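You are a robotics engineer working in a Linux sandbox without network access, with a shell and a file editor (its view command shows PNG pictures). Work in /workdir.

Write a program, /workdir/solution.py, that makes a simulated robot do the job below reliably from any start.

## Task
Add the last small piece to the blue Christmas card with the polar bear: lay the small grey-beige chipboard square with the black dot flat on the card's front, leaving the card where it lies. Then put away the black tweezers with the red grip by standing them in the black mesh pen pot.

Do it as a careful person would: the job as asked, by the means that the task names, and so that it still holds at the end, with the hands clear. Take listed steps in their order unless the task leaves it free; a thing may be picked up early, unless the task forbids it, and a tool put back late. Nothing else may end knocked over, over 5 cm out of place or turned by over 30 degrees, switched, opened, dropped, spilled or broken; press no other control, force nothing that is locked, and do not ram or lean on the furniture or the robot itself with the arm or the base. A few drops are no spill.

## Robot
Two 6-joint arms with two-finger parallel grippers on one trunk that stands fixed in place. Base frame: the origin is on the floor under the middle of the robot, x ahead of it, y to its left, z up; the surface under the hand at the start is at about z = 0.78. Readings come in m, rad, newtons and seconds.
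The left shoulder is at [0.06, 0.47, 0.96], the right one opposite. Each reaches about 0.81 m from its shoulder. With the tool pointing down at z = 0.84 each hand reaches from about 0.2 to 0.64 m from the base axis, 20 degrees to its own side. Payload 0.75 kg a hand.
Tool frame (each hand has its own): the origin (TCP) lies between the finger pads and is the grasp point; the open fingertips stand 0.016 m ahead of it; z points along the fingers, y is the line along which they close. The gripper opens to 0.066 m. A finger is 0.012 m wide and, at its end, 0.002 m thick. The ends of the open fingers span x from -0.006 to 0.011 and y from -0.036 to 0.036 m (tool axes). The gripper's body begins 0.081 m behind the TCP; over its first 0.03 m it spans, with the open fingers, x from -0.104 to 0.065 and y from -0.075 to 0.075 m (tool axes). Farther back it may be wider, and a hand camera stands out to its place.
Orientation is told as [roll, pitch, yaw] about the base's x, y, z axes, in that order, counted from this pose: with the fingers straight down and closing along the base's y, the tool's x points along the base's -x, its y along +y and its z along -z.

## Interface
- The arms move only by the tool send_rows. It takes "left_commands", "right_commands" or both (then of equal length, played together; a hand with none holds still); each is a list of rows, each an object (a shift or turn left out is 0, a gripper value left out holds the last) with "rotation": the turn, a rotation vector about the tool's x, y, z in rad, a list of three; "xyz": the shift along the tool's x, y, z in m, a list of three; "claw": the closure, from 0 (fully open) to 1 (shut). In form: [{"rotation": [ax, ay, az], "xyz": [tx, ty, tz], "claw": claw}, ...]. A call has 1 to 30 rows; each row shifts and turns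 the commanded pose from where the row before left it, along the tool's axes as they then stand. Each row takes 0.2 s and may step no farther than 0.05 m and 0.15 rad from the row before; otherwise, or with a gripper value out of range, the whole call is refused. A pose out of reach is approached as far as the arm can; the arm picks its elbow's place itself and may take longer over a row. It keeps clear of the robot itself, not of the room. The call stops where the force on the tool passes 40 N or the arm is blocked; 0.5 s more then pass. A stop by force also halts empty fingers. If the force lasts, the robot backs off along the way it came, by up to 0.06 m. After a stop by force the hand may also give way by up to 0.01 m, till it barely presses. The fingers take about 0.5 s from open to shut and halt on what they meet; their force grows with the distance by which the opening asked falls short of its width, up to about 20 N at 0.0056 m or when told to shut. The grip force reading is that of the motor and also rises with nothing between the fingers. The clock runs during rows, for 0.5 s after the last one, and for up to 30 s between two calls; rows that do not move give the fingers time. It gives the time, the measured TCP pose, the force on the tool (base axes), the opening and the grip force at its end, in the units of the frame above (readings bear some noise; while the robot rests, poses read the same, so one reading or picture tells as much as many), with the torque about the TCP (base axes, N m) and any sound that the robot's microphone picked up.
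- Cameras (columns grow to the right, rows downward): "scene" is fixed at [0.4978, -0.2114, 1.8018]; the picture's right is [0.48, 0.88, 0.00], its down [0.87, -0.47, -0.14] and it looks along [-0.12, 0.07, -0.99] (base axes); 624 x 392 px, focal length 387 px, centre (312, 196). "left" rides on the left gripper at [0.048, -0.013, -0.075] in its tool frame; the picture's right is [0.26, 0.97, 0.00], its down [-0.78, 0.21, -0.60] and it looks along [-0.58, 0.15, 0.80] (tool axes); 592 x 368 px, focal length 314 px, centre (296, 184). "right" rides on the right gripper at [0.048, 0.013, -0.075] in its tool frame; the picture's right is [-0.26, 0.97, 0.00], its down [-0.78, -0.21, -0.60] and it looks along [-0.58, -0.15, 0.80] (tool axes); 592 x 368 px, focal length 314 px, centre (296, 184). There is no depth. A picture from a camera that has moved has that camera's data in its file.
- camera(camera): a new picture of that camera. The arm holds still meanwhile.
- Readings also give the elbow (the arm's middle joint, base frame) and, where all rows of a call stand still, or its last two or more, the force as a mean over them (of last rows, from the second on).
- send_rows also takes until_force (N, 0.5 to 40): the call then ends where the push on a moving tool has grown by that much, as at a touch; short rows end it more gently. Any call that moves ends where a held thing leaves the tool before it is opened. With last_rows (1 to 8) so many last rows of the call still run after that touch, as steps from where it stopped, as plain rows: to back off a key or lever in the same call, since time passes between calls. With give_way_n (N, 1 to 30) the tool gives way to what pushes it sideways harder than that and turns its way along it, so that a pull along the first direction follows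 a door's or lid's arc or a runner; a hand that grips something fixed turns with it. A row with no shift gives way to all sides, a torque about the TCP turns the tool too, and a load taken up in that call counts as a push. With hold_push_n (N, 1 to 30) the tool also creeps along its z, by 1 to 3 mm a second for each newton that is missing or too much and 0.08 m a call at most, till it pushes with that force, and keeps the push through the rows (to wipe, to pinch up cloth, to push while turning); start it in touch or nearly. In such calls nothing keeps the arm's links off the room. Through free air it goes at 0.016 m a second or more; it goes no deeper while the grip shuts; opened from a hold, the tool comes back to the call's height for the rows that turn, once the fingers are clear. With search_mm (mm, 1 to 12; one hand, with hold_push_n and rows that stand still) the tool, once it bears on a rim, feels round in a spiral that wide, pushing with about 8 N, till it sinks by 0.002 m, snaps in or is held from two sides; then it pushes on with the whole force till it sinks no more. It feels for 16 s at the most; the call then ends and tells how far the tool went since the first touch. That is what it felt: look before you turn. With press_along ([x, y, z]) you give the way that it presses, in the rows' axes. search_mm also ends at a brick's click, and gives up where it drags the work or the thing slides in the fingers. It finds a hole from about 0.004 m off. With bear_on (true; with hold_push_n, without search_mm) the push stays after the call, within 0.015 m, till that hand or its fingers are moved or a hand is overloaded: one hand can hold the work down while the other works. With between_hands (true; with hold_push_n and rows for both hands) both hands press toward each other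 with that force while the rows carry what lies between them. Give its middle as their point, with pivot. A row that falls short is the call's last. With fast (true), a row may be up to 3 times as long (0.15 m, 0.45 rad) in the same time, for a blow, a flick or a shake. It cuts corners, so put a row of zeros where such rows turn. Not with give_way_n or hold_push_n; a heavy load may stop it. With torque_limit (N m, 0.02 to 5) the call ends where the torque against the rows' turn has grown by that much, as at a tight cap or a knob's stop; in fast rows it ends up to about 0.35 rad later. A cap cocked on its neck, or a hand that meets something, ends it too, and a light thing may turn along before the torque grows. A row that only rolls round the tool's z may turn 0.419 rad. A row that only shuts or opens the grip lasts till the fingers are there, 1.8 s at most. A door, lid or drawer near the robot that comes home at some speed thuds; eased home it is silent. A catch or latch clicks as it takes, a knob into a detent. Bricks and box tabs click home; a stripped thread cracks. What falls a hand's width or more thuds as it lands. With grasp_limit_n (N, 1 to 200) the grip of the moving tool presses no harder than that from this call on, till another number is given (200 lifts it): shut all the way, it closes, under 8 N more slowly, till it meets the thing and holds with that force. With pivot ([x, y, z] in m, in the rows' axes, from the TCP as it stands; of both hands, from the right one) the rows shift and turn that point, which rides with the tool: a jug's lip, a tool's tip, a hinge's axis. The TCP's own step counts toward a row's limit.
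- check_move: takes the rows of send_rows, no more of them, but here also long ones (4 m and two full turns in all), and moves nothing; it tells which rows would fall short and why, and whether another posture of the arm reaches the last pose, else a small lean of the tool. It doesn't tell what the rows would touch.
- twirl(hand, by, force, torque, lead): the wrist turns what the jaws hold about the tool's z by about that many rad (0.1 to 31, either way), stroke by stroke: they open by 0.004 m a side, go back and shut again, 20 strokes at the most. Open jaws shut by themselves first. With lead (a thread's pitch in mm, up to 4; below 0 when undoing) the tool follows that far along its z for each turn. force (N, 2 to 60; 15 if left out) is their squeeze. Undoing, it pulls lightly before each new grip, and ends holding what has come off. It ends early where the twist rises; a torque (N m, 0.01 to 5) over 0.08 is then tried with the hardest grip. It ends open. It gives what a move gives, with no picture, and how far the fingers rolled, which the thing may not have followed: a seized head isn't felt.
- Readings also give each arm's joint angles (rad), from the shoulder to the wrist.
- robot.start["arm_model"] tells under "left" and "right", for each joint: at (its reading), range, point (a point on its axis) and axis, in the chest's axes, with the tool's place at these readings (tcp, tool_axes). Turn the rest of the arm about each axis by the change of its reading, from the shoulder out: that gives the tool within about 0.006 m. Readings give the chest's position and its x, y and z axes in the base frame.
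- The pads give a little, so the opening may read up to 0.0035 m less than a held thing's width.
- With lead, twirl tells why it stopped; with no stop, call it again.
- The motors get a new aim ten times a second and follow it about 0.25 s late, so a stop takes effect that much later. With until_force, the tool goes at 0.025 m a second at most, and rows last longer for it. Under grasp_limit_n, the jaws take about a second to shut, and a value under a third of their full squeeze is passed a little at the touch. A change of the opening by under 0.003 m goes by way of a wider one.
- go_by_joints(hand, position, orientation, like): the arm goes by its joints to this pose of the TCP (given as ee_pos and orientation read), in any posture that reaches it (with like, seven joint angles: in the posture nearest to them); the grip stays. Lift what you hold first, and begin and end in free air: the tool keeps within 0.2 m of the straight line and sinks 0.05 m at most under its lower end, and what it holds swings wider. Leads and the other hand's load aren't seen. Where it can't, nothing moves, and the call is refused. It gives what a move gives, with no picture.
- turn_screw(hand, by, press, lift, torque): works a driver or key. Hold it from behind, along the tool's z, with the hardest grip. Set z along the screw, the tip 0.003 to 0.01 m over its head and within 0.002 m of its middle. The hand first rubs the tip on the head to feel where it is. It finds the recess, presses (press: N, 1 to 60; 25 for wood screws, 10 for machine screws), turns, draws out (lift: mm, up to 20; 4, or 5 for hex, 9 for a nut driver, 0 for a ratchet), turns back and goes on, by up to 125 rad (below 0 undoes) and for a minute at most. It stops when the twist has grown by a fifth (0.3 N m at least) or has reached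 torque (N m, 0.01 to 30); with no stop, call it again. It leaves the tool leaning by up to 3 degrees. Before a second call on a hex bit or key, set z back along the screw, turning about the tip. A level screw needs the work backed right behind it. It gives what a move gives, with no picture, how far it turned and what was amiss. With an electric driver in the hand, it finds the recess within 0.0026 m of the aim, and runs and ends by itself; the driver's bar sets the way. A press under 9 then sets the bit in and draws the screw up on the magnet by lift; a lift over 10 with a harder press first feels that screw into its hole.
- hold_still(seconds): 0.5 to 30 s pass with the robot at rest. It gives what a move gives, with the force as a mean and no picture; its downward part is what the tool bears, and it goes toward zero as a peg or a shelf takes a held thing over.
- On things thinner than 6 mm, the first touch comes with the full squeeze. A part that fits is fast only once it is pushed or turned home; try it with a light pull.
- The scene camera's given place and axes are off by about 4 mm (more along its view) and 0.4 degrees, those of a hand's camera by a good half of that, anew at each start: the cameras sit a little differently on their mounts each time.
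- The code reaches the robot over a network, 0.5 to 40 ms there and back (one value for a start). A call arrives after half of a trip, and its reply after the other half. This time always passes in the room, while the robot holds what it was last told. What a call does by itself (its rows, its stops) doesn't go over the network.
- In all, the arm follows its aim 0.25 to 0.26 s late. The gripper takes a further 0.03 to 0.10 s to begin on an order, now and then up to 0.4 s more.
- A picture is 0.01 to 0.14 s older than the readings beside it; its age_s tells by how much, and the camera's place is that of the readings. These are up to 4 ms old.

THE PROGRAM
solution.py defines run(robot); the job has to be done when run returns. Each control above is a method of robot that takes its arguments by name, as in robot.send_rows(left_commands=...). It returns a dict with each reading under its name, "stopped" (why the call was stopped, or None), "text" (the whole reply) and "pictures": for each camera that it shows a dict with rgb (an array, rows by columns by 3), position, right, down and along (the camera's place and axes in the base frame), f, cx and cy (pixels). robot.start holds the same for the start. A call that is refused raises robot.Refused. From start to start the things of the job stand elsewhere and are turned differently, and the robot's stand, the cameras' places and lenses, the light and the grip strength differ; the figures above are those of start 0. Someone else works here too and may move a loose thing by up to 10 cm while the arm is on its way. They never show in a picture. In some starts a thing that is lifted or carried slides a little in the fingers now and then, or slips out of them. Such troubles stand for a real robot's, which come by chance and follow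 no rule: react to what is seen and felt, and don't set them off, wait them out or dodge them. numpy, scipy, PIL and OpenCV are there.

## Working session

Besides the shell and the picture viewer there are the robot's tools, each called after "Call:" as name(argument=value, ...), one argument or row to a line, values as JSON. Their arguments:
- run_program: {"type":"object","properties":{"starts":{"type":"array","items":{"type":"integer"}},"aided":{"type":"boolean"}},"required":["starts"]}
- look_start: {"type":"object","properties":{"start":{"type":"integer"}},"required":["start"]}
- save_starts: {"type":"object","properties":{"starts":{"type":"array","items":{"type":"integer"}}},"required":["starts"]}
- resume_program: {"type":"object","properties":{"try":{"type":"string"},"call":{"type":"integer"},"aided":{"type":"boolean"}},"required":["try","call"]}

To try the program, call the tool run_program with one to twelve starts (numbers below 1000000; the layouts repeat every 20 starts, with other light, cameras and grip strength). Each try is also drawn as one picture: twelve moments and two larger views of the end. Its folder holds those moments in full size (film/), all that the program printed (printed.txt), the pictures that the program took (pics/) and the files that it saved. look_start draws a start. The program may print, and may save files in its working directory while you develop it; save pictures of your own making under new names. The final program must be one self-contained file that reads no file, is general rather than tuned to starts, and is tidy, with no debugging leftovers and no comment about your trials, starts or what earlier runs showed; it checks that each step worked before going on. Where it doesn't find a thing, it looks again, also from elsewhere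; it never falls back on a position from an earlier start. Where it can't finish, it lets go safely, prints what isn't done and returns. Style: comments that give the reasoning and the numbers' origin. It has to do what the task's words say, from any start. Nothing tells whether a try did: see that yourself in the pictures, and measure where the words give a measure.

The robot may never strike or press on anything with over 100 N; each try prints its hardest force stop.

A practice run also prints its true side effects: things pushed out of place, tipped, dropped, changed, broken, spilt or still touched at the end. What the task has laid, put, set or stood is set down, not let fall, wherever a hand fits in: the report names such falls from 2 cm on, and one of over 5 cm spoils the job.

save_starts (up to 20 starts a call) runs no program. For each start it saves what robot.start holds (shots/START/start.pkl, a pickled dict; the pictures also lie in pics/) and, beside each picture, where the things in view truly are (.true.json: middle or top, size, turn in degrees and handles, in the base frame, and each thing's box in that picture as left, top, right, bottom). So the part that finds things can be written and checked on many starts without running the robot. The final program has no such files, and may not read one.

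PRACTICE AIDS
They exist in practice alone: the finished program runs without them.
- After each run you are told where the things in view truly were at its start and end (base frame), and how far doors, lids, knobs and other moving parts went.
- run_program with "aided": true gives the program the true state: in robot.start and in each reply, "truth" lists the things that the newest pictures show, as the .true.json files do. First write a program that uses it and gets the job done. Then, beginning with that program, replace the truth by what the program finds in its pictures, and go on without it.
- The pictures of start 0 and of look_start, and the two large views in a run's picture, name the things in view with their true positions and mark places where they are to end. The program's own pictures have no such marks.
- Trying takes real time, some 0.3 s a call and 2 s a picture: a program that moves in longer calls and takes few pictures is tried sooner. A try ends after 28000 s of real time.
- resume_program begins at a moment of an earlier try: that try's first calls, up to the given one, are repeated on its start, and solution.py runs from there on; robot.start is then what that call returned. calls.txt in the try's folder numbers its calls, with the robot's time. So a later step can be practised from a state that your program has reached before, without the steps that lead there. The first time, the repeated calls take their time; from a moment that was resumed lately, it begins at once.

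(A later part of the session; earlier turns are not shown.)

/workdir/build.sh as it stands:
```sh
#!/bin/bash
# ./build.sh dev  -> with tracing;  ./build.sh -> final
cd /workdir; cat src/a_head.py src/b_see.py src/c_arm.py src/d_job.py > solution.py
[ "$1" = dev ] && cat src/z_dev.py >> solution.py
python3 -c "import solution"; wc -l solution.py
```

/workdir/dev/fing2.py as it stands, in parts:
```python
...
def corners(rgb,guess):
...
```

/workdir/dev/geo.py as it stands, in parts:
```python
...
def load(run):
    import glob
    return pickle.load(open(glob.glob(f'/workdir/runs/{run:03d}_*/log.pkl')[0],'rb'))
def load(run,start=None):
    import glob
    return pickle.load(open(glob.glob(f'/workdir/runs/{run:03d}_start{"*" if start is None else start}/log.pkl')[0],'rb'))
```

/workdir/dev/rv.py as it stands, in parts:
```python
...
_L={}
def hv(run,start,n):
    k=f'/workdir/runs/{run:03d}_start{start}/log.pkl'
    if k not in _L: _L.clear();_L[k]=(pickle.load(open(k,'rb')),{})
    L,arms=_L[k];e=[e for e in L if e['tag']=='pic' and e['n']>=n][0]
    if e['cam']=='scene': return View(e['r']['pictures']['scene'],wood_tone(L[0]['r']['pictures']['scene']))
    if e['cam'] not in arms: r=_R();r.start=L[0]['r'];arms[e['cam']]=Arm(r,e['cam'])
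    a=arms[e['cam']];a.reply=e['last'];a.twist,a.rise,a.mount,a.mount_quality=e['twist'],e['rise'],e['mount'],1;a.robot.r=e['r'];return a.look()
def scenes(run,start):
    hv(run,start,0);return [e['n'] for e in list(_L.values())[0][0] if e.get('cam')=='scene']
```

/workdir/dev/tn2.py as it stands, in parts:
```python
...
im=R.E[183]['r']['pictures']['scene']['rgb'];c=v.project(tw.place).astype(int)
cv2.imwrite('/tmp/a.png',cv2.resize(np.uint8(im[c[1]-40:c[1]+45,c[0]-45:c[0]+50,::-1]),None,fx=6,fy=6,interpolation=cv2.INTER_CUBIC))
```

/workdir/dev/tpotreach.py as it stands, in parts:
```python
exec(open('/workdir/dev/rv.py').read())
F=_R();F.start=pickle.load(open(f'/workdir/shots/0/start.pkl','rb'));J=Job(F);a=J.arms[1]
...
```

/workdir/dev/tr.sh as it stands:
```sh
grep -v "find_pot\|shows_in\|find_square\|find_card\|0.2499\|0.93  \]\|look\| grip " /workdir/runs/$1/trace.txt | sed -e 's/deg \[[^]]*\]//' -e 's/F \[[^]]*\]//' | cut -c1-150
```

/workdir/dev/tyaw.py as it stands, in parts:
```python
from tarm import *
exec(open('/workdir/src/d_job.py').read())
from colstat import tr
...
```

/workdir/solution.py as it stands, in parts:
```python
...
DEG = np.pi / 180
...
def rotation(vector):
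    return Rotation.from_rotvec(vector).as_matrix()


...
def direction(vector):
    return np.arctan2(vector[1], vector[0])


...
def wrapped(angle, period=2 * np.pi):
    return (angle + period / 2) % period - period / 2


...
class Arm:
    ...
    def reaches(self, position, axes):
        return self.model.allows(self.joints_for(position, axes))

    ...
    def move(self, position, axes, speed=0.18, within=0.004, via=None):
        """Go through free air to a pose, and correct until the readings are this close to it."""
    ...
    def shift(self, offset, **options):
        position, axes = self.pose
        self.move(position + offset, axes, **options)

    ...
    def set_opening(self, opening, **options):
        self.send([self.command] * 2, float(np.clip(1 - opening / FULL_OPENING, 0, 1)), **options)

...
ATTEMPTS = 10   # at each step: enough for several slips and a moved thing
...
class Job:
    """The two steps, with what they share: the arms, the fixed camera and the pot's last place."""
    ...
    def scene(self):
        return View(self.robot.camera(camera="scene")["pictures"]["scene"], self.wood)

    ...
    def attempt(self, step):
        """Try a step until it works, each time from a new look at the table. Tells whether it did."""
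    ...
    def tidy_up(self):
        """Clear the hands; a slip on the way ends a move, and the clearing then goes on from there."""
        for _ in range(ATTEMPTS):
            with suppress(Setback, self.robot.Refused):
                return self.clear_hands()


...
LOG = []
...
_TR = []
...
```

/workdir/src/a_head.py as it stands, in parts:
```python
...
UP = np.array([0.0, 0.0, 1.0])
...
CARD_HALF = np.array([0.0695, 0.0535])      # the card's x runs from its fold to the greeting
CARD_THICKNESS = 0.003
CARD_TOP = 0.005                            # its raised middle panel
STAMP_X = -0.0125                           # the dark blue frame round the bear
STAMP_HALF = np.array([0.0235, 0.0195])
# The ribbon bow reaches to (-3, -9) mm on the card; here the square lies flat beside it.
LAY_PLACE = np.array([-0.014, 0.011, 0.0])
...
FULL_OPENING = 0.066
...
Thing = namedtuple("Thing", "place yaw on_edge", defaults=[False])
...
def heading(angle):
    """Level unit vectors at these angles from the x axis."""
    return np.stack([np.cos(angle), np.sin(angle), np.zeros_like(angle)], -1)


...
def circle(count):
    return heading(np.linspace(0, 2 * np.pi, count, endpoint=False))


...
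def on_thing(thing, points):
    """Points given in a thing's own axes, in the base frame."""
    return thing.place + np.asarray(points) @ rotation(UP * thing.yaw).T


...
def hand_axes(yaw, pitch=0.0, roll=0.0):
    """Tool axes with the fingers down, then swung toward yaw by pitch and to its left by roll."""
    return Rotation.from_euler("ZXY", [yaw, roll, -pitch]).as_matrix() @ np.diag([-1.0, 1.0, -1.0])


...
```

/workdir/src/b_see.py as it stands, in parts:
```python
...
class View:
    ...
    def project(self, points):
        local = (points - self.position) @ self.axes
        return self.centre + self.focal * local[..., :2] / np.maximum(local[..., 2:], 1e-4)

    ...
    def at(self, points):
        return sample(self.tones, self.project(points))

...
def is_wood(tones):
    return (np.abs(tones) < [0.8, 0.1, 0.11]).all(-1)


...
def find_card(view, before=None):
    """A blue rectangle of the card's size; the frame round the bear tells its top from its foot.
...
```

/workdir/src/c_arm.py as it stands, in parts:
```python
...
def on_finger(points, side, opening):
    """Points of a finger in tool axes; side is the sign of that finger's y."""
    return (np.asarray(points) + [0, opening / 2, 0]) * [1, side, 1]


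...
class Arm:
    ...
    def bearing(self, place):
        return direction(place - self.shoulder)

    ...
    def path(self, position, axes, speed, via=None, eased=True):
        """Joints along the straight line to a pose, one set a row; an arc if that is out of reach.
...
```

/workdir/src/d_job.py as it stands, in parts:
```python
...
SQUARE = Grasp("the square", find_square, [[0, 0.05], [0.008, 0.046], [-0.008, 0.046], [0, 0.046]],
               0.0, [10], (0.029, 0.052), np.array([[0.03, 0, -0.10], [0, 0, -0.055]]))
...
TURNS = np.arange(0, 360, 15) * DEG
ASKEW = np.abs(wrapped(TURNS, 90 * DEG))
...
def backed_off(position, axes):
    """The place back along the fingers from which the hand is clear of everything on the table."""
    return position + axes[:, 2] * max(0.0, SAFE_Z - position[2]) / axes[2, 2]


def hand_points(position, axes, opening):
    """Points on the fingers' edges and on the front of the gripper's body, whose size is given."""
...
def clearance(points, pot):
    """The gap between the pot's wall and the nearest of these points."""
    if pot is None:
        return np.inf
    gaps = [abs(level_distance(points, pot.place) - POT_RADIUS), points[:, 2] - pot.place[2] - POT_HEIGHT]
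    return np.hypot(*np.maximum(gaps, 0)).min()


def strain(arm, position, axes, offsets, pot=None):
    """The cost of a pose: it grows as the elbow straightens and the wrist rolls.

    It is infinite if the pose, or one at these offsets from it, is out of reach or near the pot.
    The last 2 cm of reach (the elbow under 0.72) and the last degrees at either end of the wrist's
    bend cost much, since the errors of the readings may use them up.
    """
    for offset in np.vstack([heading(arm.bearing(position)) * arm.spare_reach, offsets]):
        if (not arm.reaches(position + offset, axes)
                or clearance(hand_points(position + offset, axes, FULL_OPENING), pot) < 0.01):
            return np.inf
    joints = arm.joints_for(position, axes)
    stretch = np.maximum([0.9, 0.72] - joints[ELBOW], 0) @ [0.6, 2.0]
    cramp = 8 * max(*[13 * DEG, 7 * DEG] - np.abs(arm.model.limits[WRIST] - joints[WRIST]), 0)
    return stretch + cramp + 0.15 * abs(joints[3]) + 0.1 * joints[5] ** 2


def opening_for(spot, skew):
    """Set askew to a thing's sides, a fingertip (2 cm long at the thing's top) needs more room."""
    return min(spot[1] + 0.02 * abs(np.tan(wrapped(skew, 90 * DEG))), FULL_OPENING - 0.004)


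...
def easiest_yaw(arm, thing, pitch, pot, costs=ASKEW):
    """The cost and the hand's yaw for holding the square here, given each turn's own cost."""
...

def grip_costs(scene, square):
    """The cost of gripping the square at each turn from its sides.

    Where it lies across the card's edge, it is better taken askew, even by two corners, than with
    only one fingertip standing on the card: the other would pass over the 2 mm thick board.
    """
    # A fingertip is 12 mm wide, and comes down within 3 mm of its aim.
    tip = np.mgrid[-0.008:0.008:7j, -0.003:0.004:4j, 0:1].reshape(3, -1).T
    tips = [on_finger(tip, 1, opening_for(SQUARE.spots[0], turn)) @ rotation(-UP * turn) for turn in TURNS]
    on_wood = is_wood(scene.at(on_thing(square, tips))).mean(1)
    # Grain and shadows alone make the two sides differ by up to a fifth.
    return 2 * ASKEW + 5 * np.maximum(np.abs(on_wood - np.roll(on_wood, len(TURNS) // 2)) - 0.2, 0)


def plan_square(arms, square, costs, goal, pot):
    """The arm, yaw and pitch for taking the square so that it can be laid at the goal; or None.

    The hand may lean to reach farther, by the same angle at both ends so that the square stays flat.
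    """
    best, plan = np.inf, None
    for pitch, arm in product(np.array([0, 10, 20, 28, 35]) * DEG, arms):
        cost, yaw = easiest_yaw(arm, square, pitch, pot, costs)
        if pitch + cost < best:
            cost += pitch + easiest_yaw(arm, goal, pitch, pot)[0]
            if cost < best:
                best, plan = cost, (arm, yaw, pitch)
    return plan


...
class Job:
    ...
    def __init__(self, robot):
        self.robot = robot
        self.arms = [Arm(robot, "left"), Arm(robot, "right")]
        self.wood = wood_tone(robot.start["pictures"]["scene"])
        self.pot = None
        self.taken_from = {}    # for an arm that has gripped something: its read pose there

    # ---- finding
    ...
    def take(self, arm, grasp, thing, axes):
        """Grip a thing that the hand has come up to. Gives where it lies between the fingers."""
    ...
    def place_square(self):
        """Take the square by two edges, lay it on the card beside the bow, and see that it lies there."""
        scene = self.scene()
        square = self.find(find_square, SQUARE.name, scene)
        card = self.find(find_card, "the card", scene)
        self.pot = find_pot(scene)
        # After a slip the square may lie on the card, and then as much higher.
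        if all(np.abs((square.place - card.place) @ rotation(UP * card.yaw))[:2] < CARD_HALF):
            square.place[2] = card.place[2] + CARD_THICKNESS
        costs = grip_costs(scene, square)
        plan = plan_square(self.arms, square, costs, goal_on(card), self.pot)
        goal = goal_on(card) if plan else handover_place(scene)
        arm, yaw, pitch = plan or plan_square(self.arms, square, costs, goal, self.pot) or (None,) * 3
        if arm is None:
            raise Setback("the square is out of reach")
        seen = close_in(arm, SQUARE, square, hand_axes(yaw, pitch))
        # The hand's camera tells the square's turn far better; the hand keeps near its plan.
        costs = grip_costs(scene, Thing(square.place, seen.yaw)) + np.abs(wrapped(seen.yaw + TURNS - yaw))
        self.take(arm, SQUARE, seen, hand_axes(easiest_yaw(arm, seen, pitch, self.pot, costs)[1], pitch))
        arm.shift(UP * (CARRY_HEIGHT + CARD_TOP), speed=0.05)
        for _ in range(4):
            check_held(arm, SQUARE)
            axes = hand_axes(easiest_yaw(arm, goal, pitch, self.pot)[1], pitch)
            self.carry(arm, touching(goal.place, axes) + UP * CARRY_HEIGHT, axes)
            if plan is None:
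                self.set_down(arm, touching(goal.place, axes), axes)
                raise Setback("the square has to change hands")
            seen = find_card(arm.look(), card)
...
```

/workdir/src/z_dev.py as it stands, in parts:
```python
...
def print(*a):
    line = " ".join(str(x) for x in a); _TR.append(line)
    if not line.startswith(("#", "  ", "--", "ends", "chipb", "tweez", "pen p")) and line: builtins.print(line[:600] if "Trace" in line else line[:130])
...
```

```bash
cd /workdir && sh dev/tr.sh 076_start229 | cut -c1-250 | sed -n 28,75p; sh dev/tr.sh 076_start232 | tail -28
```

```text
    find_tweezers [ 694.1 -198.1  786. ] y76.0
#39(1) t65.6 r set_opening  w27.9/0.1  
#41(2) t71.9 r move to [ 0.6901 -0.2014  0.8204] err [-0.8  1.5  0.2]   w27.9/0.1  
    find_tweezers [ 694.2 -197.5  786. ] y76.0
#44(2) t75.0 r touch_down to [ 0.6902 -0.2009  0.8074] err [2.  1.7 2.1]   w27.9/0.1  
    find_tweezers [ 692.2 -201.3  786. ] y76.0
#48(3) t81.8 r move to [ 0.6882 -0.2047  0.8204] err [-0.8 -0.4 -1. ]   w27.9/0.1  
    find_tweezers [ 692.1 -201.3  786. ] y76.0
#51(2) t86.5 r touch_down to [ 0.6881 -0.2046  0.8074] err [3.1 0.8 2.7]   w27.9/0.1  
    find_tweezers [ 689.6 -206.4  786. ] y86.0
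#56(4) t93.9 r move to [ 0.6856 -0.2097  0.8204] err [-0.5  0.2 -3.5]   w27.9/0.1  
    find_tweezers [ 689.5 -206.4  786. ] y90.0
#60(3) t99.3 r touch_down to [ 0.6855 -0.2097  0.8074] err [ 0.8  1.2 -2.2]   w27.9/0.0  tweezers[0.689, -0.189, 0.79] y-99.0 t0
    find_tweezers [ 693.9 -200.3  786. ] y76.0
#64(1) t102.7 r set_opening  w15.0/3.7  tweezers[0.689, -0.189, 0.791] y-100.0 t1
#65(1) t103.6 r set_opening  w15.0/3.8  
#66(1) t104.5 r set_opening  w14.8/9.0  tweezers[0.689, -0.189, 0.791] y-101.0 t1
#67(1) t106.0 r move to [ 0.6875 -0.2083  0.8272] err [1.7 1.2 4.6]   w14.8/8.6  tweezers[0.691, -0.189, 0.813] y-101.0 t1
#69(1) t115.8 r move to [ 0.3426 -0.2391  0.9795] err [ 74.  -23.6  -1. ]   w0.6/0.0 ! tweezers[0.455, -0.155, 0.787] y116.0 t10 pen pot[0.336, -0.242
Setback: stopped in row 27 (right hand): the held thing left the tool; the commanded pose is now the measured one
#70(1) t116.7 r set_opening  w0.6/0.0  tweezers[0.456, -0.153, 0.784] y117.0 t0
#71(1) t117.8 r set_opening  w20.5/0.1  
#73(2) t120.0 r move to [ 0.4177 -0.2624  0.9815] err [ 0.8  0.  -3.4]   w20.5/0.1  
#74(1) t121.2 r set_opening  w32.5/0.0  
#75(1) t123.3 r move to [ 0.418  -0.2623  1.0019] err [ 0.8  0.7 -1.2]   w32.5/0.1  
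#77(1) t128.3 r set_opening  w65.9/0.1  
    find_tweezers [ 450.2 -142.9  780. ] y294.0
    find_tweezers [ 450.2 -142.9  780. ] y294.0
Setback: the right hand cannot reach [0.35  0.002 0.93 ]
    find_tweezers [ 450.2 -142.7  780. ] y294.0
    find_tweezers [ 450.2 -142.7  780. ] y294.0
Setback: the right hand cannot reach [0.35  0.003 0.93 ]
    find_tweezers [ 450.1 -142.8  780. ] y294.0
    find_tweezers [ 450.1 -142.8  780. ] y294.0
Setback: the right hand cannot reach [0.35  0.003 0.93 ]
    find_tweezers [ 450.2 -142.8  780. ] y294.0
    find_tweezers [ 450.2 -142.8  780. ] y294.0
Setback: the right hand cannot reach [0.35  0.003 0.93 ]
    find_tweezers [ 450.3 -143.1  780. ] y294.0
    find_tweezers [ 450.3 -143.1  780. ] y294.0
Setback: the right hand cannot reach [0.35  0.002 0.93 ]
    find_tweezers [ 450.5 -143.1  780. ] y294.0
    find_tweezers [ 450.5 -143.1  780. ] y294.0
Setback: the right hand cannot reach [0.35  0.002 0.93 ]
    find_tweezers [ 450.2 -142.9  780. ] y294.0
    find_tweezers [ 450.2 -142.9  780. ] y294.0
Setback: the right hand cannot reach [ 0.34  -0.005  0.93 ]
    find_tweezers [ 450.3 -142.8  780. ] y294.0
#129(2) t249.5 r move to [ 0.5814 -0.1754  0.876 ] err [ 1.2  0.5 -0.2]   w66.1/0.1  
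    find_tweezers [ 705.3 -133.3  786. ] y18.0
#131(1) t251.4 r move to [ 0.6377 -0.1621  0.8453] err [2.2 0.5 2.9]   w66.1/0.0  
    find_tweezers [ 705.3 -132.7  786. ] y18.0
#132(0) t251.4 r level twist [-1.9 -0.1  0.9] rise -1.3 w66.1/0.0  
    find_tweezers [ 700.6 -134.8  786. ] y18.0
#133(1) t254.6 r set_opening  w26.1/0.1  
#137(4) t264.2 r move to [ 0.6968 -0.1376  0.8194] err [ 2.  -0.3  1.3]   w26.1/0.1  
    find_tweezers [ 698.7 -134.3  786. ] y18.0
#140(2) t268.6 r move to [ 0.6949 -0.1372  0.8194] err [ 0.   0.4 -1.7]   w26.1/0.1  
    find_tweezers [ 699.1 -134.8  786. ] y18.0
#143(2) t271.6 r touch_down to [ 0.6953 -0.1376  0.8064] err [-0.2  1.1 -0.5]   w25.8/0.1  
    find_tweezers [ 701.5 -134.5  786. ] y18.0
#147(1) t275.0 r set_opening  w15.4/2.8  tweezers[0.697, -0.135, 0.795] y16.0 t177
#148(1) t276.0 r set_opening  w15.4/3.3  
#149(1) t276.9 r set_opening  w15.1/5.8  tweezers[0.697, -0.136, 0.795] y16.0 t177
#150(1) t278.9 r move to [ 0.6963 -0.1359  0.8256] err [-2.3 -1.2 -0.2]   w14.8/7.1  tweezers[0.695, -0.137, 0.813] y18.0 t174
#152(1) t288.5 r move to [ 0.407  -0.3614  0.9806] err [-3.6 -1.  -0.5]   w14.8/6.9  tweezers[0.397, -0.372, 0.974] y48.0 t106
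    find_rim [ 408. -374.  780.] y0.0
#154(1) t292.7 r move to [ 0.4001 -0.3793  0.8996] err [-1.7 -2.6 -1.5]   w14.8/6.9  tweezers[0.392, -0.391, 0.893] y48.0 t106
    find_rim [ 406. -374.  778.] y0.0
#156(1) t296.2 r move to [ 0.3981 -0.3793  0.8656] err [-1.5 -1.1 -1.2]   w14.8/6.8  tweezers[0.39, -0.39, 0.859] y48.0 t106
#157(1) t297.4 r set_opening  w21.7/0.0  tweezers[0.39, -0.394, 0.843] y74.0 t101
#158(1) t300.7 r move to [ 0.3981 -0.3793  0.9786] err [-2.7 -0.9 -4.5]   w21.7/0.1  tweezers[0.419, -0.376, 0.837] y-162.0 t70
#159(1) t302.2 r set_opening  w65.5/0.0  
#160(1) t303.6 r move to [ 0.4193 -0.358   0.9786] err [-2.7 -3.1 -0.6]   w65.5/0.1  
    find_rim [ 408. -374.  778.] y0.0
# end 
```

```bash
cd /workdir && cat dev/rv.py; sed -n '/^def find_square/,/^def find_card/p' src/b_see.py | head -80; sed -n '/^def square_has_left/,/^def is_stowed/p' src/d_job.py; python3 - <<'E'
import pickle
L=pickle.load(open('/workdir/runs/076_start230/log.pkl','rb'));last={}
for e in L[:40]:
    for t in e['r'].get('truth',[]): last[t['name']+str(t.get('size'))]=t
for k,t in last.items():
    if any(w in k for w in ('card f','christmas','bow','square')): print(t)
E
```

```text
# helper: exec the sources; hv(run,start,n) = the view that the program had at call n
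import sys,glob,pickle,re
exec(''.join(open(f'/workdir/src/{f}').read() for f in('a_head.py','b_see.py','c_arm.py','d_job.py')))
np.set_printoptions(suppress=True,linewidth=200,precision=3)
class _R:
    def camera(s,camera): return s.r
_L={}
def hv(run,start,n):
    k=f'/workdir/runs/{run:03d}_start{start}/log.pkl'
    if k not in _L: _L.clear();_L[k]=(pickle.load(open(k,'rb')),{})
    L,arms=_L[k];e=[e for e in L if e['tag']=='pic' and e['n']>=n][0]
    if e['cam']=='scene': return View(e['r']['pictures']['scene'],wood_tone(L[0]['r']['pictures']['scene']))
    if e['cam'] not in arms: r=_R();r.start=L[0]['r'];arms[e['cam']]=Arm(r,e['cam'])
    a=arms[e['cam']];a.reply=e['last'];a.twist,a.rise,a.mount,a.mount_quality=e['twist'],e['rise'],e['mount'],1;a.robot.r=e['r'];return a.look()
def scenes(run,start):
    hv(run,start,0);return [e['n'] for e in list(_L.values())[0][0] if e.get('cam')=='scene']
def find_square(view, before=None):
    """A black disc with light all round it, on a board that differs in hue from what it lies on.

    Far things seen at a slant can look like that, so a hand looks only near where it was before.
    """
    step = 0.0015
    middle, half = (before.place, 0.1) if before else ((*WORK_MIDDLE, TABLE_Z), WORK_HALF)
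    points, tones = view.plan(middle[2] + SQUARE_TOP, step, middle, half)
    # The dot is glossy: under a highlight it is hardly darker than the board, but still bluer.
    inner, outer = DOT_RADIUS - 0.0035, DOT_RADIUS + 0.0035
    rises = ring_steps(tones @ np.float32([1, 2, 2]), inner / step, outer / step, 12)
    score = np.sort(np.nan_to_num(rises), axis=0)[2]
    for _ in range(6):
        if score.max() < 0.5:
            break
        near = level_distance(points, points[peak(score)]) < 0.02
        dot = points[near & (score > 0.6 * score.max())].mean(0)
        score[near] = 0
        foot = dot - UP * SQUARE_TOP if before else set_on_surface(view, dot, SQUARE_TOP, 0.05)
        square = board_round(view, foot)
        if square:
            return square
    return None


def board_round(view, dot):
    """The square whose dot is here, or None if no such board shows round it."""
    top = UP * SQUARE_TOP
    ring = view.at(dot + top + circle(24) * (DOT_RADIUS + 0.003))
    if np.isnan(ring).mean() > 0.5:
        return None
    board = np.nanmedian(ring, axis=0)
    if not (abs(board[RED] + 0.02) < 0.1 and -0.25 < board[YELLOW] < -0.04):
        return None
    hues = cv2.GaussianBlur(view.tones - board, (3, 3), 0)[..., [RED, YELLOW]]
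    unlike = np.minimum(np.linalg.norm(hues, axis=-1), 0.15)
    sides, normals = rectangle(SQUARE_HALF, 10)

    def outline(x, margin=0.0):
        thing = Thing(dot + top + [x[0], x[1], 0], x[2])
        return [view.project(on_thing(thing, (sides - DOT_PLACE) * x[3] + normals * out))
                for out in (-margin, 0.002)]

    def contrast(yaw):
        inside, outside = outline([0, 0, yaw, 1], 0.002)
        return capped(sample(unlike, outside) - sample(unlike, inside), 0.1).mean()

    yaw = max(np.arange(0, 360, 4) * DEG, key=contrast)
    # The board's edges reach 0.34 or more, those round other black spots up to 0.25.
    if contrast(yaw) < 0.28:
        return None
    x, _ = fit_outline(unlike, outline, [0, 0, yaw, 1], np.array([0.001, 0.001, 0.05, 0.03]))
    return Thing(on_thing(Thing(dot + [x[0], x[1], 0], x[2]), -DOT_PLACE * x[3]), x[2])


def find_card(view, before=None):
def square_has_left(scene):
    """Whether the square shows so far from the card's middle that it may hang over an edge."""
    square, card = find_square(scene), find_card(scene)
    return bool(square and card and level_distance(square.place, card.place) > min(CARD_HALF - SQUARE_HALF))


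def is_stowed(scene, pot):
{'name': 'chipboard square', 'centre': [0.38, 0.124, 0.787], 'size': [0.033, 0.036, 0.002], 'yaw': 124.0, 'tilt': 9, 'foot_top_z': [0.783, 0.79]}
{'name': 'ribbon bow', 'centre': [0.331, 0.124, 0.783], 'moves': 'turns', 'axis': [0.82, 0.57, 0.0], 'pivot': [0.345, 0.119, 0.785], 'now': -4.5, 'shut_open': [-9.0, 60.0]}
{'name': 'card front', 'centre': [0.373, 0.081, 0.782], 'handles': [[0.315, 0.041, 0.781]], 'moves': 'turns', 'axis': [-0.57, 0.82, 0.0], 'pivot': [0.43, 0.12, 0.78], 'now': -0.0, 'shut_open': [0.0, 172.0]}
{'name': 'christmas card', 'centre': [0.372, 0.08, 0.78], 'size': [0.108, 0.14, 0.0], 'yaw': -55.0, 'tilt': 0, 'foot_top_z': [0.78, 0.78]}
```

```bash
cd /workdir && cat > /tmp/c.py <<'E'
exec(open('/workdir/dev/rv.py').read())
ims=[]
for run,start,n in ((76,230,35),(76,231,36)):
    v=hv(run,start,n)
    sc=hv(run,start,scenes(run,start)[0]);c=find_card(sc);v=hv(run,start,n);c=find_card(v,c)
    L=list(_L.values())[0][0];e=[e for e in L if e['tag']=='pic' and e['n']>=n][0]
    g=np.mgrid[-80:80:0.2,-80:80:0.2,0:1].reshape(3,800,800).transpose(1,2,0)*0.001
    uv=v.project(on_thing(c,g+UP*0.004)).astype('float32')
    im=cv2.remap(e['r']['pictures'][e['cam']]['rgb'][...,::-1].copy(),uv[...,0],uv[...,1],cv2.INTER_CUBIC)
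    im=(255*(im/255.)**0.7).astype('uint8')
    for k in range(-80,80,20):
        p=(k+80)*5;cv2.line(im,(p,0),(p,800),(0,0,200),1);cv2.line(im,(0,p),(800,p),(0,0,200),1)
        cv2.putText(im,f'y{k}',(p+2,12),0,0.45,(0,255,255));cv2.putText(im,f'x{k}',(2,p-2),0,0.45,(0,255,255))
    ims.append(im)
cv2.imwrite('/tmp/a.png',np.hstack(ims))
E
python3 /tmp/c.py
```

```text
(no output)
```

View /tmp/a.png

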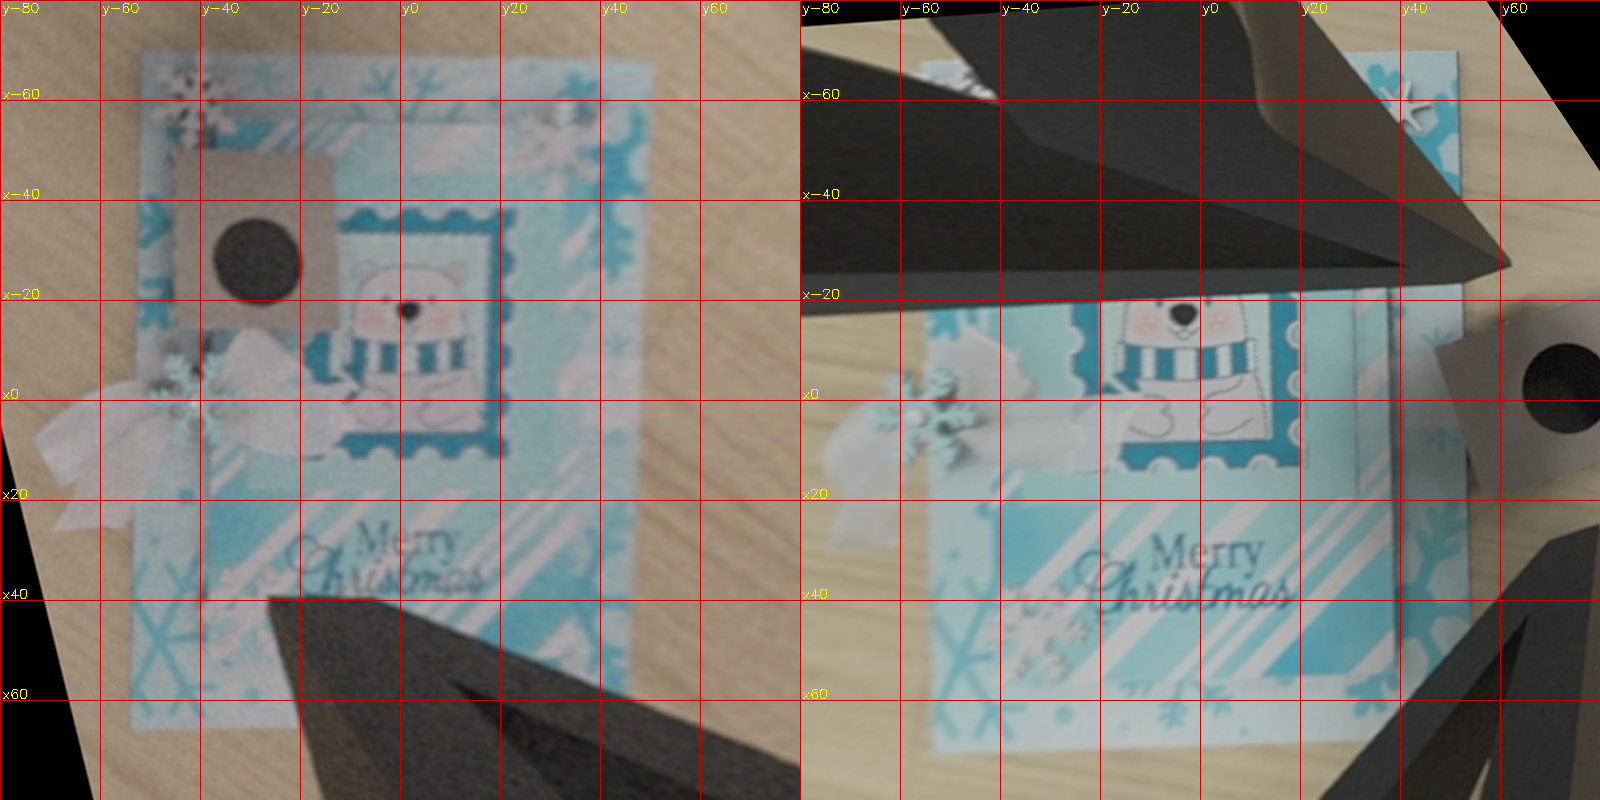

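```bash
cd /workdir && cat > src/z_card.py <<'E'

def _run(robot):
    global LAY_PLACE, ATTEMPTS
    job = Job(robot); job.tidy_up()
    known = {}
    def state():
        job.scene()
        for e in LOG:
            for t in e["r"].get("truth", []): known[t["name"]] = t
        c, s = known["card front"], known["chipboard square"]
        x = np.array(c["centre"]) - c["pivot"]; x[2] = 0; ax = np.array(c["axis"]); x -= ax * (x @ ax); x /= np.linalg.norm(x)
        o = np.array(s["centre"]) - c["centre"]
        return np.array(c["centre"]), direction(x), f"({o @ x * 1e3:.0f},{o @ np.cross(UP, x) * 1e3:.0f}) y{wrapped(s['yaw'] * DEG - direction(x), np.pi / 2) / DEG:.0f} z{s['centre'][2]} t{s['tilt']}"
    rng = np.random.default_rng(int(state()[0][:2].sum() * 1e4))
    lay, down = LAY_PLACE, Job.set_down
    def drop(self, arm, position, axes):
        turned = rotation(UP * spin) @ axes
        arm.move(position + UP * 0.008, turned if arm.reaches(position, turned) else axes)
        arm.set_opening(0.055); del self.taken_from[arm]; arm.shift(UP * 0.02)
        Job.set_down = down
        raise StopIteration
    for k in range(7):
        LAY_PLACE = np.array([rng.uniform(-0.08, 0.08), rng.uniform(-0.075, 0.065), 0]); spin = rng.uniform(-0.75, 0.75)
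        if k % 2: LAY_PLACE = np.array([rng.uniform(-0.045, 0.055), rng.uniform(-0.075, -0.01), 0])
        Job.set_down = drop; ATTEMPTS = 3
        with suppress(StopIteration):
            job.attempt(job.place_square)
            print("CASE could not be set up"); break
        LAY_PLACE = lay; ATTEMPTS = 4
        c0, y0, s0 = state(); n0 = robot.n; m0 = len(_TR)
        ok = job.attempt(job.place_square)
        c1, y1, s1 = state()
        print(f"CASE #{n0} {s0} ok={ok} setbacks={sum(l.startswith('Setback') for l in _TR[m0:])} card {np.linalg.norm(c1 - c0) * 1e3:.0f}mm {wrapped(y1 - y0) / DEG:.0f}deg -> {s1}")
_p = print
def print(*a):
    if a and a[0] == "Setback:": _TR.append(" ".join(map(str, a)))
    else: _p(*a)
E
./build.sh dev; cat src/z_card.py >> solution.py
```

```text
1511 solution.py
```

Call:
run_program(
  starts=[233,234,235,237],
  aided=true,
)

```text
start 233: the program ran to its end; ended at 1126 s after 749 calls; force stops 0; side effects: card was pushed out of place; picture: runs/077_start233/film.png
truly, at the start (base frame, m): chipboard square middle [0.378, 0.184, 0.781], turned -26.0 degrees; tweezers middle [0.688, -0.189, 0.791], turned -99.0 degrees; pen pot middle [0.393, -0.297, 0.829], turned 166.0 degrees; ribbon bow middle [0.321, 0.051, 0.783], turned to -4.5 degrees (shut -9.0, open 60.0); ribbon bow middle [0.351, 0.056, 0.786], turned to -0.0 degrees (shut -4.0, open 60.0); card front middle [0.381, 0.048, 0.782], turned to -0.0 degrees (shut 0.0, open 172.0); wax pick middle [0.587, 0.013, 0.79], turned 99.0 degrees
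truly, at the end (base frame, m): chipboard square middle [0.44, 0.008, 0.785], turned 162.0 degrees; tweezers middle [0.688, -0.189, 0.791], turned -99.0 degrees; pen pot middle [0.393, -0.297, 0.829], turned 166.0 degrees
truly, parts that move: ribbon bow turns from -9 (shut) to 60 (open) degrees: -4.5 at the start, -4.5 to -4.5 on the way, -4.5 at the end; ribbon bow turns from -4 (shut) to 60 (open) degrees: -0 at the start, -0 to -0 on the way, -0 at the end; card front turns from 0 (shut) to 172 (open) degrees: -0 at the start, -0 to -0 on the way, -0 at the end; tweezer grip turns from 0 (shut) to 4 (open) degrees: -0 at the start, -0 to -0 on the way, -0 at the end; ribbon bow turns from -4 (shut) to 60 (open) degrees: 0 at the start, 0 to 0.1 on the way, 0.1 at the end; ribbon bow turns from -9 (shut) to 60 (open) degrees: -4.5 at the start, -4.6 to -4.5 on the way, -4.6 at the end; ribbon bow turns from -4 (shut) to 60 (open) degrees: 0.5 at the start, 0.5 to 0.5 on the way, 0.5 at the end; ribbon bow turns from -9 (shut) to 60 (open) degrees: -4.5 at the start, -4.6 to -4.5 on the way, -4.6 at the end
CASE #58 (-32,4) y33 z0.785 t0 ok=True setbacks=0 card 3mm 0deg -> (-12,14) y-3 z0.785 t0
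CASE #119 (-16,-50) y4 z0.787 t14 ok=True setbacks=1 card 18mm -1deg -> (-12,1) y-2 z0.786 t3
CASE #227 (82,46) y-40 z0.782 t2 ok=True setbacks=1 card 5mm 0deg -> (-13,7) y-2 z0.785 t1
CASE #360 (-24,-57) y-13 z0.785 t11 ok=False setbacks=4 card 11mm -8deg -> (-29,-66) y-11 z0.781 t2
CASE #551 (64,-44) y-1 z0.783 t7 ok=True setbacks=0 card 2mm -1deg -> (-9,13) y0 z0.785 t0
CASE #617 (18,-31) y22 z0.787 t11 ok=True setbacks=1 card 16mm 9deg -> (-1,12) y-2 z0.785 t0
CASE #719 (44,-17) y-34 z0.784 t1 ok=True setbacks=0 card 2mm 2deg -> (-11,13) y-4 z0.785 t0

start 234: the program ran to its end; ended at 697 s after 478 calls; force stops 0; side effects: none; picture: runs/077_start234/film.png
truly, at the start (base frame, m): chipboard square middle [0.381, 0.2, 0.781], turned 156.0 degrees; christmas card middle [0.369, 0.012, 0.78], turned -85.0 degrees; tweezers middle [0.688, -0.189, 0.791], turned -99.0 degrees; pen pot middle [0.363, -0.388, 0.829], turned -135.0 degrees; ribbon bow middle [0.356, 0.071, 0.783], turned to -4.5 degrees (shut -9.0, open 60.0); ribbon bow middle [0.369, 0.043, 0.786], turned to -0.0 degrees (shut -4.0, open 60.0); card front middle [0.371, 0.012, 0.782], turned to -0.0 degrees (shut 0.0, open 172.0); pointed paper snowflake middle [0.608, -0.33, 0.786], turned -82.0 degrees; pick cap middle [0.641, -0.23, 0.791], turned 69.0 degrees; feathery paper snowflake middle [0.637, -0.182, 0.786], turned -72.0 degrees; wax pick middle [0.587, 0.013, 0.79], turned 99.0 degrees; pointed paper snowflake middle [0.661, -0.228, 0.786], turned -70.0 degrees; tweezer grip middle [0.686, -0.196, 0.796], turned to -0.0 degrees (shut 0.0, open 4.0)
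truly, at the end (base frame, m): chipboard square middle [0.371, -0.016, 0.785], turned 124.0 degrees; tweezers middle [0.688, -0.189, 0.791], turned -99.0 degrees; pen pot middle [0.363, -0.388, 0.829], turned -135.0 degrees; card offcut middle [0.525, 0.594, 0.784], turned -95.0 degrees; card offcut middle [0.525, 0.618, 0.784], turned -91.0 degrees; scrap tray middle [0.525, 0.63, 0.792], turned -90.0 degrees; card offcut middle [0.525, 0.642, 0.784], turned -87.0 degrees; card offcut middle [0.525, 0.666, 0.784], turned -83.0 degrees
truly, parts that move: ribbon bow turns from -9 (shut) to 60 (open) degrees: -4.5 at the start, -4.5 to -4.5 on the way, -4.5 at the end; ribbon bow turns from -4 (shut) to 60 (open) degrees: -0 at the start, -0 to 0.1 on the way, 0.1 at the end; card front turns from 0 (shut) to 172 (open) degrees: -0 at the start, -0 to -0 on the way, -0 at the end; tweezer grip turns from 0 (shut) to 4 (open) degrees: -0 at the start, -0 to -0 on the way, -0 at the end; sequin box lid turns from 0 (shut) to 150 (open) degrees: -0 at the start, -0 to -0 on the way, -0 at the end; ribbon bow turns from -4 (shut) to 60 (open) degrees: 0.1 at the start, 0.1 to 0.1 on the way, 0.1 at the end; ribbon bow turns from -9 (shut) to 60 (open) degrees: -4.5 at the start, -4.5 to -4.5 on the way, -4.5 at the end; ribbon bow turns from -4 (shut) to 60 (open) degrees: 0.3 at the start, 0.3 to 0.3 on the way, 0.3 at the end
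CASE #30 (9,44) y2 z0.783 t8 ok=True setbacks=0 card 6mm 0deg -> (-12,12) y-0 z0.785 t0
CASE #86 (15,-37) y-31 z0.788 t9 ok=True setbacks=0 card 8mm 2deg -> (-11,20) y-8 z0.785 t0
CASE #152 (-26,36) y7 z0.785 t3 ok=True setbacks=0 card 7mm 0deg -> (-12,7) y-1 z0.785 t1
CASE #209 (33,-19) y-1 z0.785 t1 ok=False setbacks=4 card 43mm -1deg -> (42,-15) y5 z0.784 t1
CASE #329 (-48,18) y-32 z0.785 t0 ok=True setbacks=0 card 4mm 1deg -> (-14,10) y-2 z0.785 t0
CASE #389 (-34,-69) y12 z0.781 t2 ok=True setbacks=0 card 0mm -0deg -> (-14,10) y13 z0.785 t0
CASE #445 (47,-75) y33 z0.783 t6 ok=True setbacks=0 card 0mm -0deg -> (-10,7) y28 z0.785 t0

start 235: the program ran to its end; ended at 900 s after 550 calls; force stops 0; side effects: card was pushed out of place; picture: runs/077_start235/film.png
truly, at the start (base frame, m): chipboard square middle [0.376, 0.131, 0.781], turned -87.0 degrees; tweezers middle [0.688, -0.189, 0.791], turned -99.0 degrees; pen pot middle [0.325, -0.316, 0.829], turned -51.0 degrees; ribbon bow middle [0.356, -0.03, 0.786], turned to -0.0 degrees (shut -4.0, open 60.0); ribbon bow middle [0.336, -0.053, 0.783], turned to -4.5 degrees (shut -9.0, open 60.0); card front middle [0.384, -0.017, 0.782], turned to -0.0 degrees (shut 0.0, open 172.0); wax pick middle [0.587, 0.013, 0.79], turned 99.0 degrees; pointed paper snowflake middle [0.608, -0.33, 0.786], turned -82.0 degrees; pick cap middle [0.641, -0.229, 0.791], turned 69.0 degrees; feathery paper snowflake middle [0.637, -0.182, 0.786], turned -72.0 degrees
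truly, at the end (base frame, m): chipboard square middle [0.306, -0.122, 0.782], turned -155.0 degrees; tweezers middle [0.688, -0.189, 0.791], turned -99.0 degrees; pen pot middle [0.325, -0.316, 0.829], turned -51.0 degrees; card offcut middle [0.525, 0.594, 0.784], turned -95.0 degrees; card offcut middle [0.525, 0.618, 0.784], turned -91.0 degrees; scrap tray middle [0.525, 0.63, 0.792], turned -90.0 degrees; card offcut middle [0.525, 0.642, 0.784], turned -87.0 degrees; card offcut middle [0.525, 0.666, 0.784], turned -83.0 degrees
truly, parts that move: ribbon bow turns from -4 (shut) to 60 (open) degrees: -0 at the start, -0 to -0 on the way, -0 at the end; ribbon bow turns from -9 (shut) to 60 (open) degrees: -4.5 at the start, -4.5 to -4.5 on the way, -4.5 at the end; card front turns from 0 (shut) to 172 (open) degrees: -0 at the start, -0 to 0.6 on the way, -0 at the end; tweezer grip turns from 0 (shut) to 4 (open) degrees: -0 at the start, -0 to -0 on the way, -0 at the end; ribbon bow turns from -4 (shut) to 60 (open) degrees: 0 at the start, 0 to 0 on the way, 0 at the end; ribbon bow turns from -9 (shut) to 60 (open) degrees: -4.4 at the start, -4.4 to -4.4 on the way, -4.4 at the end; ribbon bow turns from -4 (shut) to 60 (open) degrees: 0.1 at the start, 0.1 to 0.1 on the way, 0.1 at the end; ribbon bow turns from -4 (shut) to 60 (open) degrees: 0.4 at the start, 0.3 to 0.4 on the way, 0.4 at the end
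CASE #27 (-50,0) y-15 z0.784 t4 ok=True setbacks=0 card 5mm -2deg -> (-22,13) y4 z0.785 t1
CASE #82 (35,-77) y-21 z0.783 t8 ok=False setbacks=4 card 6mm 1deg -> (43,-76) y-3 z0.783 t7
CASE #258 (-6,45) y40 z0.783 t6 ok=True setbacks=1 card 14mm 0deg -> (-13,8) y2 z0.785 t0
CASE #342 (34,-51) y-8 z0.785 t9 ok=False setbacks=4 card 11mm -4deg -> (48,-56) y4 z0.782 t2
CASE could not be set up

start 237: the program ran to its end; ended at 813 s after 539 calls; force stops 0; side effects: none; picture: runs/077_start237/film.png
truly, at the start (base frame, m): chipboard square middle [0.384, 0.159, 0.781], turned 25.0 degrees; tweezers middle [0.688, -0.189, 0.791], turned -99.0 degrees; pen pot middle [0.371, -0.299, 0.829], turned -89.0 degrees; card front middle [0.381, -0.073, 0.782], turned to -0.0 degrees (shut 0.0, open 172.0); ribbon bow middle [0.41, -0.061, 0.786], turned to -0.0 degrees (shut -4.0, open 60.0); ribbon bow middle [0.431, -0.039, 0.783], turned to -4.5 degrees (shut -9.0, open 60.0); wax pick middle [0.587, 0.013, 0.79], turned 99.0 degrees
truly, at the end (base frame, m): chipboard square middle [0.384, -0.082, 0.785], turned -63.0 degrees; tweezers middle [0.688, -0.189, 0.791], turned -99.0 degrees; pen pot middle [0.371, -0.299, 0.829], turned -89.0 degrees
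truly, parts that move: card front turns from 0 (shut) to 172 (open) degrees: -0 at the start, -0 to -0 on the way, -0 at the end; ribbon bow turns from -4 (shut) to 60 (open) degrees: -0 at the start, -3.2 to -0 on the way, -3.2 at the end; ribbon bow turns from -9 (shut) to 60 (open) degrees: -4.5 at the start, -4.5 to -4.5 on the way, -4.5 at the end; tweezer grip turns from 0 (shut) to 4 (open) degrees: -0 at the start, -0 to -0 on the way, -0 at the end; sequin box lid turns from 0 (shut) to 150 (open) degrees: -0 at the start, -0 to -0 on the way, -0 at the end; ribbon bow turns from -9 (shut) to 60 (open) degrees: -4.5 at the start, -4.5 to -4.5 on the way, -4.5 at the end; ribbon bow turns from -4 (shut) to 60 (open) degrees: -4.1 at the start, -4.1 to -4.1 on the way, -4.1 at the end; ribbon bow turns from -9 (shut) to 60 (open) degrees: -3.1 at the start, -3.1 to -3.1 on the way, -3.1 at the end
CASE #27 (31,-9) y23 z0.785 t3 ok=True setbacks=2 card 29mm 0deg -> (-14,13) y-1 z0.785 t0
CASE #154 (-5,-14) y-33 z0.787 t7 ok=True setbacks=0 card 5mm -0deg -> (-12,19) y0 z0.785 t0
CASE #223 (25,39) y-3 z0.784 t7 ok=True setbacks=0 card 9mm 0deg -> (-12,12) y1 z0.785 t0
CASE #290 (-14,-19) y27 z0.788 t8 ok=True setbacks=0 card 11mm -4deg -> (-10,17) y1 z0.785 t0
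CASE #358 (-32,-10) y15 z0.785 t0 ok=True setbacks=0 card 8mm -0deg -> (-13,16) y3 z0.785 t0
CASE #428 (-8,-11) y13 z0.787 t6 ok=True setbacks=0 card 9mm 5deg -> (-10,19) y-1 z0.785 t0
CASE #499 (-36,-1) y-21 z0.785 t0 ok=True setbacks=0 card 7mm -0deg -> (-14,13) y2 z0.785 t0
```

```bash
cd /workdir && grep -n "CARD_THICKNESS" src/*.py; python3 - <<'E'
import sys
sys.path.insert(0,'/workdir/dev'); from sub import sub
sub('a_head.py',[("""CARD_THICKNESS = 0.003
""",""),
("""# The ribbon bow reaches""","""# Middle, half size and height of the card's front, panel and bear, and of the bow's loop and ends.
CARD_LAYERS = np.array([[0, 0, 70, 54, 1], [0, 0, 56, 39, 3], [-13, 0, 25, 22, 4],
                        [1, -32, 14, 23, 7], [11, -63, 16, 12, 5]]) * 0.001
# The ribbon bow reaches""")])
s=open('/workdir/src/d_job.py').read()
old=s[s.index("def grip_costs("):s.index("def plan_square(")]
new='''def relief(card, points):
    """How high the card stands above the table at these points."""
    local = ((points - card.place) @ rotation(UP * card.yaw))[..., None, :2]
    return (np.all(np.abs(local - CARD_LAYERS[:, :2]) < CARD_LAYERS[:, 2:4], -1) * CARD_LAYERS[:, 4]).max(-1)


def footprints(square, yaw):
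    """Where the right and the left fingertip may stand beside the square, for this yaw of the hand."""
    # A fingertip is 12 mm wide, and comes down within 3 mm of its aim.
    tip = np.mgrid[-0.008:0.008:7j, -0.003:0.004:4j, 0:1].reshape(3, -1).T
    opening = opening_for(SQUARE.spots[0], yaw - square.yaw)
    return on_thing(Thing(square.place, yaw), [on_finger(tip, side, opening) for side in (-1, 1)])


def grip_costs(scene, square, card, missed):
    """The cost of gripping the square at each turn from its sides, given the yaws that have missed it.

    A fingertip that stands on something higher than the square does would pass over the 2 mm thick
    board. Rather than that, the square is taken askew, even by two corners.
    """
    def cost(yaw):
        tips = footprints(square, yaw)
        heights = relief(card, tips)
        above = np.maximum(card.place[2] + heights - square.place[2], 0)
        # Grain and shadows alone can make up a fifth.
        foreign = max(((heights == 0) & ~is_wood(scene.at(tips))).mean(1).max() - 0.2, 0)
        return (700 * np.sqrt((above ** 2).mean(1).max()) + 200 * np.ptp(heights.mean(1)) + 4 * foreign
                + 2 * np.sum(np.cos(yaw - np.array(missed)) ** 8))
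    return 2 * ASKEW + [cost(square.yaw + turn) for turn in TURNS]


def roll_for(square, card, yaw):
    """The hand's roll with which both fingertips reach the card's layers, or the table beside it."""
    right, left = np.median(relief(card, footprints(square, yaw)), axis=1)
    return (left - right) / opening_for(SQUARE.spots[0], yaw - square.yaw)


'''
sub('d_job.py',[(old,new),
("""        self.pot = None
""","""        self.pot = None
        self.missed = []        # the hand's yaws at which it has failed to take the square where it lies
"""),
("""        if all(np.abs((square.place - card.place) @ rotation(UP * card.yaw))[:2] < CARD_HALF):
            square.place[2] = card.place[2] + CARD_THICKNESS
        costs = grip_costs(scene, square)
""","""        under = card.place[2] + relief(card, square.place + circle(12) * 0.012).mean()
        square.place[2] = max(square.place[2], under)
        costs = grip_costs(scene, square, card, self.missed)
"""),
("""        costs = grip_costs(scene, Thing(square.place, seen.yaw)) + np.abs(wrapped(seen.yaw + TURNS - yaw))
        self.take(arm, SQUARE, seen, hand_axes(easiest_yaw(arm, seen, pitch, self.pot, costs)[1], pitch))
""","""        square = Thing(square.place, seen.yaw)
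        costs = grip_costs(scene, square, card, self.missed) + np.abs(wrapped(seen.yaw + TURNS - yaw))
        yaw = easiest_yaw(arm, seen, pitch, self.pot, costs)[1]
        self.missed.append(yaw)
        self.take(arm, SQUARE, seen, hand_axes(yaw, pitch, roll_for(square, card, yaw)))
        self.missed.clear()
"""),
("""    for offset in np.vstack([heading(arm.bearing(position)) * arm.spare_reach, offsets]):
        if (not arm.reaches(position + offset, axes)
                or clearance(hand_points(position + offset, axes, FULL_OPENING), pot) < 0.01):
            return np.inf
""","""    places = position + np.vstack([offsets, heading(arm.bearing(position)) * arm.spare_reach])
    for place in [*places[::-1], backed_off(places[0] + 0.02 * UP, axes)]:
        if not arm.reaches(place, axes) or clearance(hand_points(place, axes, FULL_OPENING), pot) < 0.01:
            return np.inf
"""),
])
E
sed -n '/^def set_on_surface/,/^def /p' src/b_see.py
```

```text
src/a_head.py:39:CARD_THICKNESS = 0.003
src/d_job.py:415:            square.place[2] = card.place[2] + CARD_THICKNESS
def set_on_surface(view, point, top, radius):
    """The foot of a thing whose top, this high above its surface, shows where the point does."""
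    z = surface_under(view, point, radius)
    return view.on_level(view.project(point), z + top) - UP * top


def ring_steps(image, inner, outer, count):
```

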